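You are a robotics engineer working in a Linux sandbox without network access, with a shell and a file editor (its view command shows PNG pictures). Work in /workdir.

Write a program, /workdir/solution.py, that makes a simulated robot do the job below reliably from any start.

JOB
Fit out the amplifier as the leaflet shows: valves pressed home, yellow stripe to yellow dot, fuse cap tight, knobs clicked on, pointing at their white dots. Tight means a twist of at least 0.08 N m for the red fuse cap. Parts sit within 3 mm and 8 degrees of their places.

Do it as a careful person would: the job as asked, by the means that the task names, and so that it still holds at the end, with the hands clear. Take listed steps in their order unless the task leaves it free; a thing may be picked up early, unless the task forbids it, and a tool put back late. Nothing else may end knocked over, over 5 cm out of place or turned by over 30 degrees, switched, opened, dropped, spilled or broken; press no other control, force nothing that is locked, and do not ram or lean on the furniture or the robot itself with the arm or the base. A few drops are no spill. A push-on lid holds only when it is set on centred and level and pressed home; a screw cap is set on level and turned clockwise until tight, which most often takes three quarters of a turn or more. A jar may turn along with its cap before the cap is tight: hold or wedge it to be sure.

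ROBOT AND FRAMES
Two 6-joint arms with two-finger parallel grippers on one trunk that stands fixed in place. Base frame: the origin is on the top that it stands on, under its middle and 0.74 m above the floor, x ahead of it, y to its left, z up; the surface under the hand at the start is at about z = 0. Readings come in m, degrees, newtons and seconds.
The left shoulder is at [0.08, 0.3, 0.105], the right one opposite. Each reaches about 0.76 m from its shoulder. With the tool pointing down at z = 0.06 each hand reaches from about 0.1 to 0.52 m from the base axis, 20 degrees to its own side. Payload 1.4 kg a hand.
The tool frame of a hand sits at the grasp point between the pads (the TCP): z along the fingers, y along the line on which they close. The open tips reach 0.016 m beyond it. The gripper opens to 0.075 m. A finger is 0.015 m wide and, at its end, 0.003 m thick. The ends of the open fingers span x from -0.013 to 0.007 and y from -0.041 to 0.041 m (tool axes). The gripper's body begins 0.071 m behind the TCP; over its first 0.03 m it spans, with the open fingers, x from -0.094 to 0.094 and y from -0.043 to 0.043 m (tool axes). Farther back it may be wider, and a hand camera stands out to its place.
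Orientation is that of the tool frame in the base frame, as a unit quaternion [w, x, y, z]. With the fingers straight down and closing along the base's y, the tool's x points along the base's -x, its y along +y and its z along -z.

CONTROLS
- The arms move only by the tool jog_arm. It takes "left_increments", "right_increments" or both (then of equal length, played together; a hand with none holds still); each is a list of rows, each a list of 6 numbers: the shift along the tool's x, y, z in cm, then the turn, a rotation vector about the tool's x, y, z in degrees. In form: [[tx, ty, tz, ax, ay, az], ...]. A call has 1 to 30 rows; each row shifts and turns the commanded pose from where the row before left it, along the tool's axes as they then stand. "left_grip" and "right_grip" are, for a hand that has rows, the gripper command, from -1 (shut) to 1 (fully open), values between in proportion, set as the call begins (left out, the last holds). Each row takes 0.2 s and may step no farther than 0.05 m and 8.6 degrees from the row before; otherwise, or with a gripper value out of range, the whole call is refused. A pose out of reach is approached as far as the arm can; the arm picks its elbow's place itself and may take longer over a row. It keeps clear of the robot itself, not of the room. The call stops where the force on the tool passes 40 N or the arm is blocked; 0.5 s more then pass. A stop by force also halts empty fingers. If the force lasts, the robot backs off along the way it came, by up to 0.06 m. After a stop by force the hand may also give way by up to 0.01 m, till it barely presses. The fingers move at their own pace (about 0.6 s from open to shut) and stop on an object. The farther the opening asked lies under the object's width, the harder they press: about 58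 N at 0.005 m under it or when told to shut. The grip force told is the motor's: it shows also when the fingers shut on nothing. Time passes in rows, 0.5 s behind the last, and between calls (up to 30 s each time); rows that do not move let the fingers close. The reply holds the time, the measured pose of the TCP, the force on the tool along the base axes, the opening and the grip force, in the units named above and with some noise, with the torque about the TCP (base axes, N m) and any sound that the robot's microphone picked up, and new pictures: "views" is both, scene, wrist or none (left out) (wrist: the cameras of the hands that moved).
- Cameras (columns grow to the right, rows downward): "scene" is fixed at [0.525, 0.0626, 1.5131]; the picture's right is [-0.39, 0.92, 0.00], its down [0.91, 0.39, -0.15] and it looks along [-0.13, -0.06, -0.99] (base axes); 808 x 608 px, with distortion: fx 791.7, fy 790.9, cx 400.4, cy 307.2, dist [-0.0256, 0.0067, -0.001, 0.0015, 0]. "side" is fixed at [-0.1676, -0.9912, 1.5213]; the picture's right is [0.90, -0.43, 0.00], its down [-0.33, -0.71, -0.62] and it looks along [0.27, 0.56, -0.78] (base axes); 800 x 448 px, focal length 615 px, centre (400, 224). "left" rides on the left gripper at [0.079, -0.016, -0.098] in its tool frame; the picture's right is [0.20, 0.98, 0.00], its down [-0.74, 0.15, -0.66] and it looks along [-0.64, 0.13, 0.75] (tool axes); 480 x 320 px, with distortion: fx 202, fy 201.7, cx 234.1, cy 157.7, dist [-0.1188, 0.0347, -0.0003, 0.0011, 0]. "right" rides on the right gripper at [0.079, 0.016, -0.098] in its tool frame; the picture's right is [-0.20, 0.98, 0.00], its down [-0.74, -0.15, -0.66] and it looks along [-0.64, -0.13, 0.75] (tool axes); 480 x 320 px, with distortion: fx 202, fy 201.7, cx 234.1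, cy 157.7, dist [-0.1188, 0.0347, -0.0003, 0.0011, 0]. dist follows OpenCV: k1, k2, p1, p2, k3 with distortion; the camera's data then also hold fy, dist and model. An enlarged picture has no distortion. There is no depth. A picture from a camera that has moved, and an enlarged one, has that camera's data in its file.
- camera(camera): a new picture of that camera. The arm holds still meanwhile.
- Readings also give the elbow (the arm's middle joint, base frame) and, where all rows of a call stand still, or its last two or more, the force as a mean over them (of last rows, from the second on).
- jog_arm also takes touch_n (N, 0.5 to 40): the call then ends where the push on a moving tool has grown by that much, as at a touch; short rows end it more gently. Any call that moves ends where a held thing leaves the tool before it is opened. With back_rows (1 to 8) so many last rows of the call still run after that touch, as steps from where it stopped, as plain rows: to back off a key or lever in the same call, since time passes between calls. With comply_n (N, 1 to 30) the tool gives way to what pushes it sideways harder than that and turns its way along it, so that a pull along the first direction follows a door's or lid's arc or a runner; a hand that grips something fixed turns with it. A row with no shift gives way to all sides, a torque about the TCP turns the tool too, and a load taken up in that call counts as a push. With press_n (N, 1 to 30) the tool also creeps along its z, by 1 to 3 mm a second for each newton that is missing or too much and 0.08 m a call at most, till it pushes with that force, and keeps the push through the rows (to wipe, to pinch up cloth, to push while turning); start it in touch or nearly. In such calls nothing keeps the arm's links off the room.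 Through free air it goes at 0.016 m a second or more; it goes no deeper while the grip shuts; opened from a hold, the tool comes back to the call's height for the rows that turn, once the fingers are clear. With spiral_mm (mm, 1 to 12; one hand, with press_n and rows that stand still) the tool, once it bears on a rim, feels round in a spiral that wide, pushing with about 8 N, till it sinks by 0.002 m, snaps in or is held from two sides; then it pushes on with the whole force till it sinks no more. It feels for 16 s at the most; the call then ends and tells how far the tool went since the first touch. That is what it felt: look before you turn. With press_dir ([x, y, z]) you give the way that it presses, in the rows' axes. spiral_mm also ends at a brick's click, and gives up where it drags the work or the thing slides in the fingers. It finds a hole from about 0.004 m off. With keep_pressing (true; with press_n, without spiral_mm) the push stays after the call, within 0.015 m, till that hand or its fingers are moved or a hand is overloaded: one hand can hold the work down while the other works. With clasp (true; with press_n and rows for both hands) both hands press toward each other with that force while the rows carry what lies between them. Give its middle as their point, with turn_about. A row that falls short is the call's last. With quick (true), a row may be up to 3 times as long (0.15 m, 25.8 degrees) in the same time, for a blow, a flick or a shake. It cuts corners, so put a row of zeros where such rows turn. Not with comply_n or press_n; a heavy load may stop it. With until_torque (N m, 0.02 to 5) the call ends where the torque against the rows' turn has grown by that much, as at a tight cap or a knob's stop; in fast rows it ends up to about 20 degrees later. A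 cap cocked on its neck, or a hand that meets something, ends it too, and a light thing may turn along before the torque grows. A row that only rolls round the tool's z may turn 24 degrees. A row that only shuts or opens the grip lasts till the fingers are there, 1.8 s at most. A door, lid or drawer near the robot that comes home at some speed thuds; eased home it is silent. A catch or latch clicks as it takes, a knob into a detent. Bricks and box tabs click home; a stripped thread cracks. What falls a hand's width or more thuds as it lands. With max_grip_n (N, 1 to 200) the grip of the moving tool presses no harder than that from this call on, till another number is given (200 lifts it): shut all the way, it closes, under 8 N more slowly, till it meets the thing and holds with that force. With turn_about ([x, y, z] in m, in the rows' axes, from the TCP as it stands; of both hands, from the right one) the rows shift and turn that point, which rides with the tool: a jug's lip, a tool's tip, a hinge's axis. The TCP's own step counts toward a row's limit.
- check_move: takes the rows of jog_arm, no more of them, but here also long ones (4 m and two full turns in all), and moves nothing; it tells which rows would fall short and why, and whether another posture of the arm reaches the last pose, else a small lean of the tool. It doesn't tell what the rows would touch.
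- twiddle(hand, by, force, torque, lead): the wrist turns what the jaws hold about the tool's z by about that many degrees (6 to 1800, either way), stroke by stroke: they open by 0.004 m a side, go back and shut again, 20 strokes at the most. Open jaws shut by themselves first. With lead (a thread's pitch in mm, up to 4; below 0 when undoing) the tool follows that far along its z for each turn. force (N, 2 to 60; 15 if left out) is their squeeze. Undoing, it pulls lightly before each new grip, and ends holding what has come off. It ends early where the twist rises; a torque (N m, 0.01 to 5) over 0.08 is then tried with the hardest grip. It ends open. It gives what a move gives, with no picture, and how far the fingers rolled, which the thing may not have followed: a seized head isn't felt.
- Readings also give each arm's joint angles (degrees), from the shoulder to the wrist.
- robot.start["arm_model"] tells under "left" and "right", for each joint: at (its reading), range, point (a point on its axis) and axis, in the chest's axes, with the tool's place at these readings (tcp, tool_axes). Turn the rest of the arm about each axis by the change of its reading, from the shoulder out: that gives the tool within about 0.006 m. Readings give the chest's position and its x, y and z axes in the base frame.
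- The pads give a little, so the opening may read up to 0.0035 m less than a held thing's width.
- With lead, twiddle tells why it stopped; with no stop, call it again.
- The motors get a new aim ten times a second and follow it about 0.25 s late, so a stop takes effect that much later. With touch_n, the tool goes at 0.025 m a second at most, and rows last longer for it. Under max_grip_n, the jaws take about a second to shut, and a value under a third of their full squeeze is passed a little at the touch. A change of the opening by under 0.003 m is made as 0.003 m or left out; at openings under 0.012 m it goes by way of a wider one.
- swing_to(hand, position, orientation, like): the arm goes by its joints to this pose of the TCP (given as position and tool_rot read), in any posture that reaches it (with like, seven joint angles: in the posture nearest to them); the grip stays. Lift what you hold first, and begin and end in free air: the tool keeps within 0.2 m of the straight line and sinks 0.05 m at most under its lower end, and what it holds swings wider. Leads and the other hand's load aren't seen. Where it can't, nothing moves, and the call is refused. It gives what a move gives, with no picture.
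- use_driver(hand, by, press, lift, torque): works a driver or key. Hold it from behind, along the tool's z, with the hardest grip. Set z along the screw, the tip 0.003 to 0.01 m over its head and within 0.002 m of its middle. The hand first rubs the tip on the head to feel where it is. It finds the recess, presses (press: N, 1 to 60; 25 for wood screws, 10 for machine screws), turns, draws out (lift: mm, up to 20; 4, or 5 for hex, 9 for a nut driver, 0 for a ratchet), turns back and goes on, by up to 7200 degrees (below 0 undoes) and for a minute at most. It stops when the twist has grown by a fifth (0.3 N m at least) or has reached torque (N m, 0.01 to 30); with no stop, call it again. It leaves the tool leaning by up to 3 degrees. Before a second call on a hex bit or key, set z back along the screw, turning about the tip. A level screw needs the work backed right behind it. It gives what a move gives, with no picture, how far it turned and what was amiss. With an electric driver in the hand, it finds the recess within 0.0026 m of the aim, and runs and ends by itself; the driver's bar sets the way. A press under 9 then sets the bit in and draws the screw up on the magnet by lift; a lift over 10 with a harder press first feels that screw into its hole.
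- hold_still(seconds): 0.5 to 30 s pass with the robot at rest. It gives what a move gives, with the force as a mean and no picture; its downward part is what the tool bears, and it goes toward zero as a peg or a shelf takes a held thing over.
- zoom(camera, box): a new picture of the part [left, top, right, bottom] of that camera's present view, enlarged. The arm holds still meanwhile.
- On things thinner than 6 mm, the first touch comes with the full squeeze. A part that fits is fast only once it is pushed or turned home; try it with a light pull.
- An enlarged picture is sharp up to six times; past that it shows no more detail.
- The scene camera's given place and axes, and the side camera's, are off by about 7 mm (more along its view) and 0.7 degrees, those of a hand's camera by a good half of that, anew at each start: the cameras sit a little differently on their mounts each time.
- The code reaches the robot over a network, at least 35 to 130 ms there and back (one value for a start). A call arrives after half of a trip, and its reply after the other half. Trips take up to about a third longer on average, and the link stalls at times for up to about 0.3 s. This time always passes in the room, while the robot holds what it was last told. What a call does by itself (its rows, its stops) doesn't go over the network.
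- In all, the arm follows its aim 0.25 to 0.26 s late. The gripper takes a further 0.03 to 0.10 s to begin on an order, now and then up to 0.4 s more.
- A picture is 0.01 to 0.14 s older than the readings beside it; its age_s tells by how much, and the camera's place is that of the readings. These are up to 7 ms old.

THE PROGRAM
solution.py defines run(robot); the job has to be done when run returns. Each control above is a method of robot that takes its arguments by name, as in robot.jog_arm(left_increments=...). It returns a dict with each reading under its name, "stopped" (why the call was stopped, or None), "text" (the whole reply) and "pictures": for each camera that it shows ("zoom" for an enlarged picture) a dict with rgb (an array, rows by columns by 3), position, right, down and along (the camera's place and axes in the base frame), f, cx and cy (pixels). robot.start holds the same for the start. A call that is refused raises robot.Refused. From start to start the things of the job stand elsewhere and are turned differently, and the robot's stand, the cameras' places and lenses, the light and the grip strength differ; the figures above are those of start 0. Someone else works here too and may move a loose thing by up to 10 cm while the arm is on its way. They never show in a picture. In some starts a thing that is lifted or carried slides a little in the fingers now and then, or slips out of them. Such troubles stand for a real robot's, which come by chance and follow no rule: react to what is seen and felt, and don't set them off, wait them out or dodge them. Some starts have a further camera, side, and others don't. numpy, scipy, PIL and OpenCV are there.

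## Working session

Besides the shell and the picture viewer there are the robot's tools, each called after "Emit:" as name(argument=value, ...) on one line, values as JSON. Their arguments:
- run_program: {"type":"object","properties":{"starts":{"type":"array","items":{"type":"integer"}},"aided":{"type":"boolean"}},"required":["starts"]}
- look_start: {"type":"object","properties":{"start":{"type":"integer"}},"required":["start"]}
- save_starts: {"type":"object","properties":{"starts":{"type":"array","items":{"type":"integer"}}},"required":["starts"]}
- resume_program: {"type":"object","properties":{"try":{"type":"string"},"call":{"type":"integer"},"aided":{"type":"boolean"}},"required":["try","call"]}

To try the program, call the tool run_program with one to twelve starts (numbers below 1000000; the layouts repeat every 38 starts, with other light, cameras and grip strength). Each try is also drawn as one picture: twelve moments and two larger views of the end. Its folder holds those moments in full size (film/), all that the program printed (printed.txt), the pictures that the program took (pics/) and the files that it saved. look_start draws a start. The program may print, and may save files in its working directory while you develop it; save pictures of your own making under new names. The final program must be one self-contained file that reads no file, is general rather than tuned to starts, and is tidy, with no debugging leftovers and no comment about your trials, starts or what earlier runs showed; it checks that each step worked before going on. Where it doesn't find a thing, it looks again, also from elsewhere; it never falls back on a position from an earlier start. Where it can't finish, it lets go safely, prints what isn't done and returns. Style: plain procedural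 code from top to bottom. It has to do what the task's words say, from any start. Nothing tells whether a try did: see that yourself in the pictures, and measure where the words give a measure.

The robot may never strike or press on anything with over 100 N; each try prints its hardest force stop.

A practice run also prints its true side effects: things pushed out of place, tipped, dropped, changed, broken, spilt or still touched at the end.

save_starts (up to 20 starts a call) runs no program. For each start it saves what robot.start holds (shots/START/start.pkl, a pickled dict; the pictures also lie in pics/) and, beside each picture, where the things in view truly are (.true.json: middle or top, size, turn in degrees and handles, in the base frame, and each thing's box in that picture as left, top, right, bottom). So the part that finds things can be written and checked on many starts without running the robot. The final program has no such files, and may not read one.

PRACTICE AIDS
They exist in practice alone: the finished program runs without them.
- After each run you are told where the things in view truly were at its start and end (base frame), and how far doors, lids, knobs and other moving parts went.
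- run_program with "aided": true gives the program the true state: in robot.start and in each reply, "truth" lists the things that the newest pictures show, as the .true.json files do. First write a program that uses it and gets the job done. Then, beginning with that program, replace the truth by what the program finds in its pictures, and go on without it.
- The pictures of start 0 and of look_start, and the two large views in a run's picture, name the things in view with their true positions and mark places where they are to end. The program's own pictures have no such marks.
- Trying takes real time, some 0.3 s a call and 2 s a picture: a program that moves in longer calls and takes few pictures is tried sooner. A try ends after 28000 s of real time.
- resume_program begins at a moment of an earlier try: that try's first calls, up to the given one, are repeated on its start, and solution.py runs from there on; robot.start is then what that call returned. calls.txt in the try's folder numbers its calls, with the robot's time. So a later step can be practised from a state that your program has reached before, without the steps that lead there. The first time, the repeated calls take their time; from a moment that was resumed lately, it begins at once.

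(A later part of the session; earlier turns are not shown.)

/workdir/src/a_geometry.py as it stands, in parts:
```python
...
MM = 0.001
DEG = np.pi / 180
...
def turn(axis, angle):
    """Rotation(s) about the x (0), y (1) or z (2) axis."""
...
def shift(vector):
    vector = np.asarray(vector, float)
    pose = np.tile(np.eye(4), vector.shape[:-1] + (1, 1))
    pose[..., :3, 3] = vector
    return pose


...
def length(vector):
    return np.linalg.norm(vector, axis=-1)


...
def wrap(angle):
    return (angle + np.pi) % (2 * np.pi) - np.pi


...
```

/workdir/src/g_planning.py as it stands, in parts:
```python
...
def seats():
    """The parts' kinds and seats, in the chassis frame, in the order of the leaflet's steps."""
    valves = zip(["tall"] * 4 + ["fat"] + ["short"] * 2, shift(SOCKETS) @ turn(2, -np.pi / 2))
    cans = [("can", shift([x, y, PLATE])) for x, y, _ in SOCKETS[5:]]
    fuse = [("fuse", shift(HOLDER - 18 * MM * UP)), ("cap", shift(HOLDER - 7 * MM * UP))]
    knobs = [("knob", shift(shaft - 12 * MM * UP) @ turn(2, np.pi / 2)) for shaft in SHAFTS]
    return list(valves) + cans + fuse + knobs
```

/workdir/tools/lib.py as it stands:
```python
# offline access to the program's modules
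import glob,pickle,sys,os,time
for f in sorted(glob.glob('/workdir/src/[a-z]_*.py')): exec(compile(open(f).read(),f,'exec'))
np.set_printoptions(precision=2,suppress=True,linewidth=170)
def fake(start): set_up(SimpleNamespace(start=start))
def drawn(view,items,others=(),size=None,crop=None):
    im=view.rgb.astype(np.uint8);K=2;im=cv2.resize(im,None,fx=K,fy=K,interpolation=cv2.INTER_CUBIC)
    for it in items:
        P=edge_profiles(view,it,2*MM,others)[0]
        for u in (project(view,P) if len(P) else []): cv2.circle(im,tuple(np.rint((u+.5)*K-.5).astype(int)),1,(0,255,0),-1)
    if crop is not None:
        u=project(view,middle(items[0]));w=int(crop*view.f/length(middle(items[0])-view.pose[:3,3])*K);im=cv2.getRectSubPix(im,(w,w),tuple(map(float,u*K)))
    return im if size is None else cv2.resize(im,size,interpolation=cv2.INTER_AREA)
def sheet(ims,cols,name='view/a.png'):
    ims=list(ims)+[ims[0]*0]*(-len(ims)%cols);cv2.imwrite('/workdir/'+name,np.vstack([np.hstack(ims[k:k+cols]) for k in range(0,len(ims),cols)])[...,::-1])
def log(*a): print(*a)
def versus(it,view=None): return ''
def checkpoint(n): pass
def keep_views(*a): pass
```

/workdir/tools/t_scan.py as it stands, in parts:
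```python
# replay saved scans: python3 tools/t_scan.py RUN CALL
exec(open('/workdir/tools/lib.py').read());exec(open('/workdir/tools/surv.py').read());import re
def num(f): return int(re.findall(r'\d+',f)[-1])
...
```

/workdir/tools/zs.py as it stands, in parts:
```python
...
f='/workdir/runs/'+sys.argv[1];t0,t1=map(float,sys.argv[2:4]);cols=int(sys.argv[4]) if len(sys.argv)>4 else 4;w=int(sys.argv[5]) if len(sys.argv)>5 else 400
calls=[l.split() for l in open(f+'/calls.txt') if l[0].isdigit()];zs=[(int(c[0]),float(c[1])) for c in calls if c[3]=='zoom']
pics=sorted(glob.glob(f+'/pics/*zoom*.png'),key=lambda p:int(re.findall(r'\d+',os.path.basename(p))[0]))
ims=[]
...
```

View /workdir/runs/051_start271/film.png

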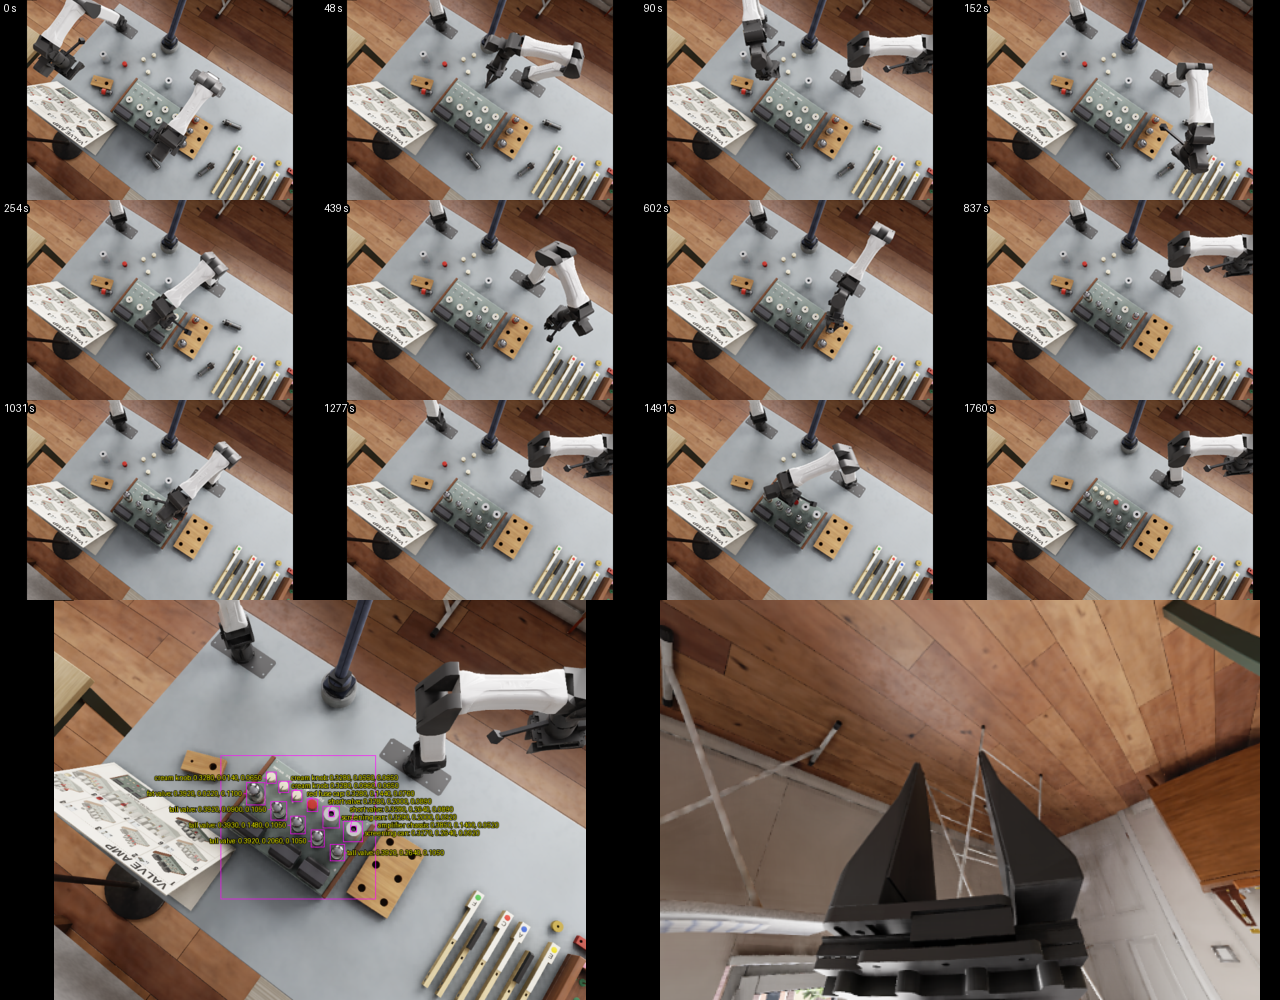

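```bash
cd /workdir; export OMP_NUM_THREADS=1 OPENBLAS_NUM_THREADS=1; cat > /tmp/chk51.py <<'E'
exec(open('/workdir/tools/lib.py').read())
D={266:"406 35 -90|c 349 95 92 0,c 349 159 92 0,t 412 43 105 -90,t 412 159 105 -90,t 413 -15 105 -92,t 412 101 105 -92,f 413 -83 111 -92,s 348 95 89 -90,s 348 159 89 -88,p 349 39 76 0,k 349 -9 65 -91,k 349 -50 65 -91,k 349 -91 65 -91",
268:"335 -10 -90|c 278 114 92 0,c 278 50 92 0,t 343 -60 105 -89,t 342 114 105 -91,t 342 56 105 -89,t 342 -2 105 -90,f 342 -128 111 -91,s 278 114 89 -91,s 278 50 89 -90,p 278 -6 76 0,k 278 -136 65 -91,k 278 -54 65 -89,k 278 -95 65 -90",
269:"290 23 6|c 236 -40 92 0,c 173 -48 92 0,t 339 36 105 5,t 166 17 105 6,t 281 30 105 7,t 224 23 105 6,f 406 44 111 6,s 173 -47 89 5,s 237 -40 89 7,p 292 -34 76 0,k 340 -28 65 6,k 422 -19 65 5,k 381 -24 65 7",
271:"385 140 -90|c 327 264 92 0,c 329 200 92 0,t 392 206 105 -88,t 392 264 105 -90,t 393 148 105 -90,t 392 90 105 -90,f 392 22 110 -89,s 328 264 89 -91,s 328 200 89 -90,p 328 144 76 0,k 328 14 65 -89,k 328 96 65 -89,k 328 55 65 -91",
272:"385 -60 -90|c 329 63 92 0,c 328 1 92 0,t 392 -110 105 -89,t 392 64 105 -90,t 392 6 105 -87,t 392 -52 105 -90,f 392 -178 111 -92,s 328 64 89 -89,s 328 0 89 -90,p 328 -56 76 0,k 328 -145 65 -90,k 328 -104 65 -90,k 328 -186 65 -91",
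278:"476 43 -173|c 592 115 92 0,c 528 107 92 0,t 427 29 105 -174,t 600 51 105 -172,t 485 36 105 -171,t 542 44 105 -174,f 360 21 111 -175,s 592 115 89 -174,s 528 107 89 -173,p 473 100 76 0,k 425 94 65 -171,k 344 84 65 -173,k 384 89 65 -171",
280:"380 -56 -87|c 319 2 92 0,c 316 66 92 0,t 387 -47 105 -89,t 382 68 105 -88,t 383 11 105 -88,t 390 -105 106 -89,f 392 -173 110 -86,s 317 65 89 -88,s 320 1 89 -87,p 323 -54 76 0,k 329 -184 65 -87,k 327 -143 65 -87,k 325 -102 65 -89",
290:"318 167 -164|c 362 238 92 0,c 421 256 92 0,t 440 194 105 -165,t 384 178 105 -163,t 328 161 105 -164,t 273 146 105 -164,f 207 128 111 -164,s 422 255 89 -164,s 361 238 89 -162,p 307 223 76 0,k 221 199 65 -165,k 261 210 65 -165,k 182 188 65 -165",
295:"395 45 -85|c 328 163 92 0,c 334 100 92 0,t 391 169 105 -86,t 396 111 105 -85,t 402 53 105 -84,t 407 -4 105 -84,f 412 -72 110 -86,s 327 163 89 -86,s 333 99 89 -85,p 338 44 76 0,k 343 -4 65 -84,k 350 -86 65 -86,k 346 -45 65 -86",
297:"279 35 178|c 405 88 92 0,c 341 90 92 0,t 229 28 105 179,t 403 24 105 179,t 345 26 105 179,t 287 27 105 177,f 161 30 111 176,s 341 89 89 179,s 405 88 89 179,p 285 92 76 0,k 196 94 65 180,k 237 93 65 178,k 155 95 65 175",
298:"361 56 -92|c 309 181 92 0,c 307 118 92 0,t 371 122 105 -92,t 372 180 105 -92,t 368 64 105 -90,t 366 6 105 -93,f 364 -62 110 -94,s 308 182 89 -93,s 306 118 89 -94,p 304 62 76 0,k 301 -27 65 -93,k 302 14 65 -91,k 300 -68 65 -91",
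303:"262 -63 -1|c 200 -120 92 0,c 137 -119 92 0,t 254 -56 105 -2,t 138 -54 105 0,t 196 -55 105 -4,t 312 -57 105 0,f 380 -58 110 0,s 137 -118 89 -1,s 201 -119 89 -2,p 257 -120 76 0,k 305 -121 65 -1,k 346 -122 65 0,k 387 -122 65 0"}
K=dict(c='can',t='tall',f='fat',s='short',p='cap',k='knob');Z=dict(c=92,t=105,f=111,s=89,p=76,k=65)
for n,d in D.items():
    c,r=d.split('|');x,y,yaw=map(float,c.split());F=shift([x*MM,y*MM,0])@turn(2,yaw*DEG);rows=[];used=set();A=[];B=[]
    for e in r.split(','):
        k,*v=e.split();v=np.array(v,float);ss=[(i,(F@s)[:2,3]/MM) for i,(kind,s) in enumerate(seats()) if kind==K[k]]
        i,p=min(ss,key=lambda s:length(s[1]-v[:2]));used.add(i);A.append(p);B.append(v[:2]);rows.append([*(v[:2]-p),v[2]-Z[k],0 if k in 'cp' else wrap((v[3]-yaw)*DEG)/DEG])
    rows=np.array(rows);a,b=(np.array(P)@[1,1j] for P in (A,B));a,b=a-a.mean(),b-b.mean();w=(b*a.conj()).sum()
    print(n,len(used),'seats; max off %.1f mm (rigid fit %.1f), dz %.0f mm, spin %.0f deg'%(length(rows[:,:2]).max(),abs(b-a*w/abs(w)).max(),abs(rows[:,2]).max(),abs(rows[:,3]).max()))
import re
ims=[]
for n in D:
    f=f'/workdir/runs/051_start{n}';T=[float(t) for t in re.findall(r'(\d+) s: fitted a fuse',open(f+'/printed.txt').read())]
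    calls=[l.split() for l in open(f+'/calls.txt') if l[0].isdigit()];zs=[(int(c[0]),float(c[1])) for c in calls if c[3]=='zoom']
    pics=sorted(glob.glob(f+'/pics/*zoom*.png'),key=lambda p:int(re.findall(r'\d+',os.path.basename(p))[0]))
    for t in T:
        k=max(i for i,z in enumerate(zs) if z[1]<=t+.6)
        if len(pics)!=len(zs):print('count',n,len(pics),len(zs))
        im=cv2.resize(cv2.imread(pics[min(k,len(pics)-1)])[...,::-1],(255,170));cv2.putText(im,str(n),(4,18),0,.6,(255,255,0),2);ims.append(im)
sheet(ims,6)
E
python3 /tmp/chk51.py
```

```text
266 13 seats; max off 1.0 mm (rigid fit 0.7), dz 0 mm, spin 2 deg
268 13 seats; max off 2.0 mm (rigid fit 0.9), dz 0 mm, spin 1 deg
269 13 seats; max off 2.8 mm (rigid fit 0.9), dz 0 mm, spin 1 deg
271 13 seats; max off 2.0 mm (rigid fit 1.0), dz 1 mm, spin 2 deg
272 13 seats; max off 2.2 mm (rigid fit 1.3), dz 0 mm, spin 3 deg
278 13 seats; max off 2.0 mm (rigid fit 0.9), dz 0 mm, spin 2 deg
280 13 seats; max off 2.5 mm (rigid fit 1.4), dz 1 mm, spin 2 deg
290 13 seats; max off 2.6 mm (rigid fit 1.6), dz 0 mm, spin 2 deg
295 13 seats; max off 2.0 mm (rigid fit 0.9), dz 1 mm, spin 1 deg
297 13 seats; max off 3.1 mm (rigid fit 0.8), dz 0 mm, spin 3 deg
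298 13 seats; max off 1.9 mm (rigid fit 1.1), dz 1 mm, spin 2 deg
303 13 seats; max off 1.2 mm (rigid fit 1.2), dz 1 mm, spin 3 deg
```

View /workdir/view/a.png

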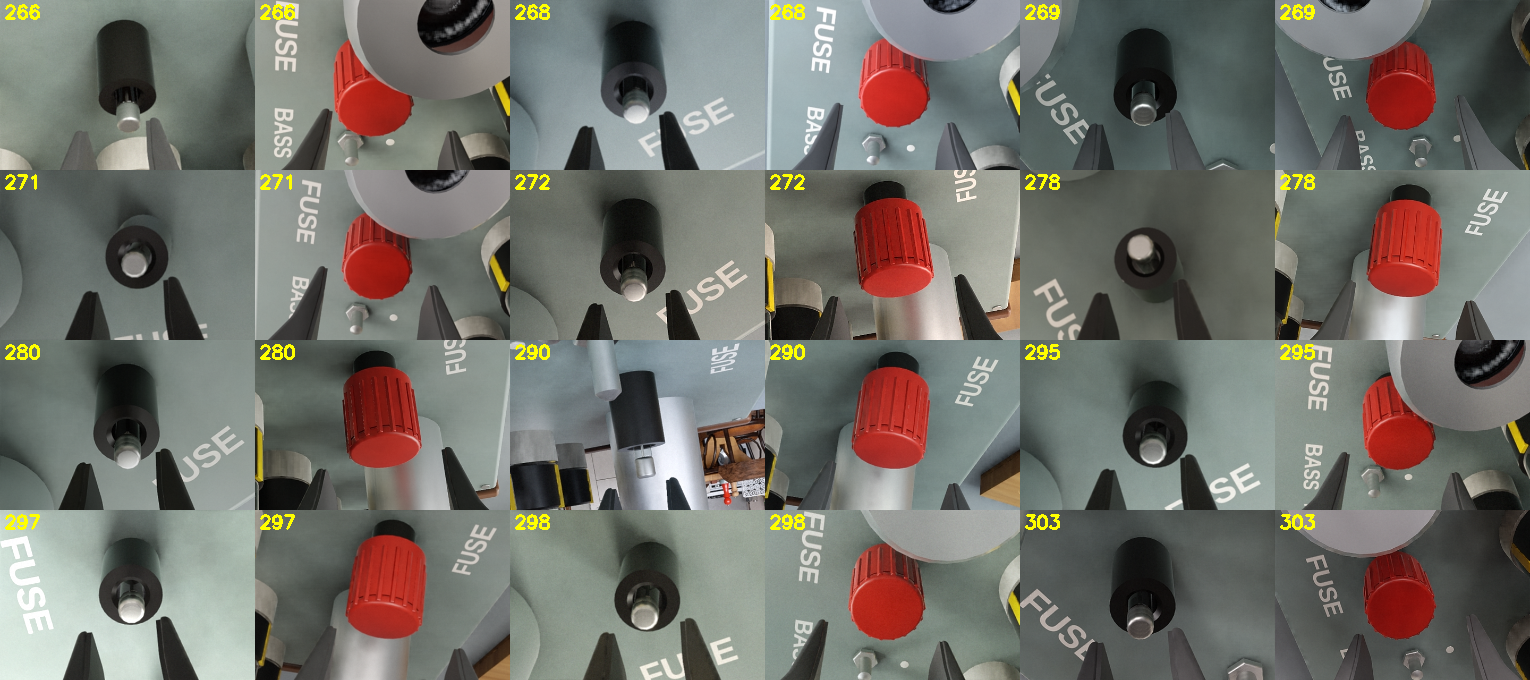

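```bash
cd /workdir; cmp solution.py old/solution_051.py && echo same; sed -n 1,40p solution.py; grep -nE "\blog\(|keep_views|checkpoint|versus|pickle|open\(|truth|# dev|TODO|trial[s]? show|start [0-9]|practice" solution.py | grep -v "np\.log\|np.log" | head; grep -n "print(" solution.py; grep -c "^def " solution.py; grep -n "^class \|^import\|^from" solution.py
```

```text
same
"""Fit out the valve amplifier as its leaflet shows.

The chassis is the measuring standard: the fixed cameras and both arms are
calibrated against its sockets, and all poses (4x4 matrices, metres) live in
the frame that results.  Each part is then found, picked up, set down and
gripped anew where its final grip is out of reach, fitted, and checked.
"""
from contextlib import suppress
from types import SimpleNamespace

import cv2
import numpy as np
from scipy import ndimage
from scipy.optimize import least_squares
from scipy.spatial.transform import Rotation

MM = 0.001
DEG = np.pi / 180
UP = np.array([0.0, 0.0, 1.0])

S = SimpleNamespace()  # what is known of the robot and the table during a run


class Setback(Exception):
    """A step did not work out; the caller looks again and tries anew."""


# ---------------------------------------------------------------- poses

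def turn(axis, angle):
    """Rotation(s) about the x (0), y (1) or z (2) axis."""
    angle = np.asarray(angle, float)
    i, j = (axis + 1) % 3, (axis + 2) % 3
    pose = np.zeros(angle.shape + (4, 4))
    pose[..., axis, axis] = pose[..., 3, 3] = 1
    pose[..., i, i] = pose[..., j, j] = np.cos(angle)
    pose[..., j, i] = np.sin(angle)
    pose[..., i, j] = -pose[..., j, i]
    return pose

2381:    print(f"{S.reply['t']:.0f} s: {news}")
203
8:from contextlib import suppress
9:from types import SimpleNamespace
11:import cv2
12:import numpy as np
13:from scipy import ndimage
14:from scipy.optimize import least_squares
15:from scipy.spatial.transform import Rotation
24:class Setback(Exception):
```

```bash
cd /workdir; export OMP_NUM_THREADS=1; python3 - <<'E'
exec(open('/workdir/tools/lib.py').read())
import re
ims=[]
for run,t0,t1,n in (('051_start303',343,395,6),('051_start297',1607,1650,6),('051_start272',395,440,6),('051_start278',1010,1050,6)):
    f='/workdir/runs/'+run
    calls=[l.split() for l in open(f+'/calls.txt') if l[0].isdigit()];zs=[(int(c[0]),float(c[1])) for c in calls if c[3]=='zoom']
    pics=sorted(glob.glob(f+'/pics/*zoom*.png'),key=lambda p:int(re.findall(r'\d+',os.path.basename(p))[0]))
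    sel=[(z,p) for z,p in zip(zs,pics) if t0<=z[1]<=t1][:n];row=[]
    for z,p in sel:
        im=cv2.resize(cv2.imread(p)[...,::-1],(330,230),interpolation=cv2.INTER_AREA);cv2.putText(im,'%s %.0fs'%(run[-3:],z[1]),(4,18),0,.55,(255,255,0),2);row.append(im)
    ims+=row+[np.zeros((230,330,3),np.uint8)]*(n-len(row))
sheet(ims,6)
E
```

```text
(no output)
```

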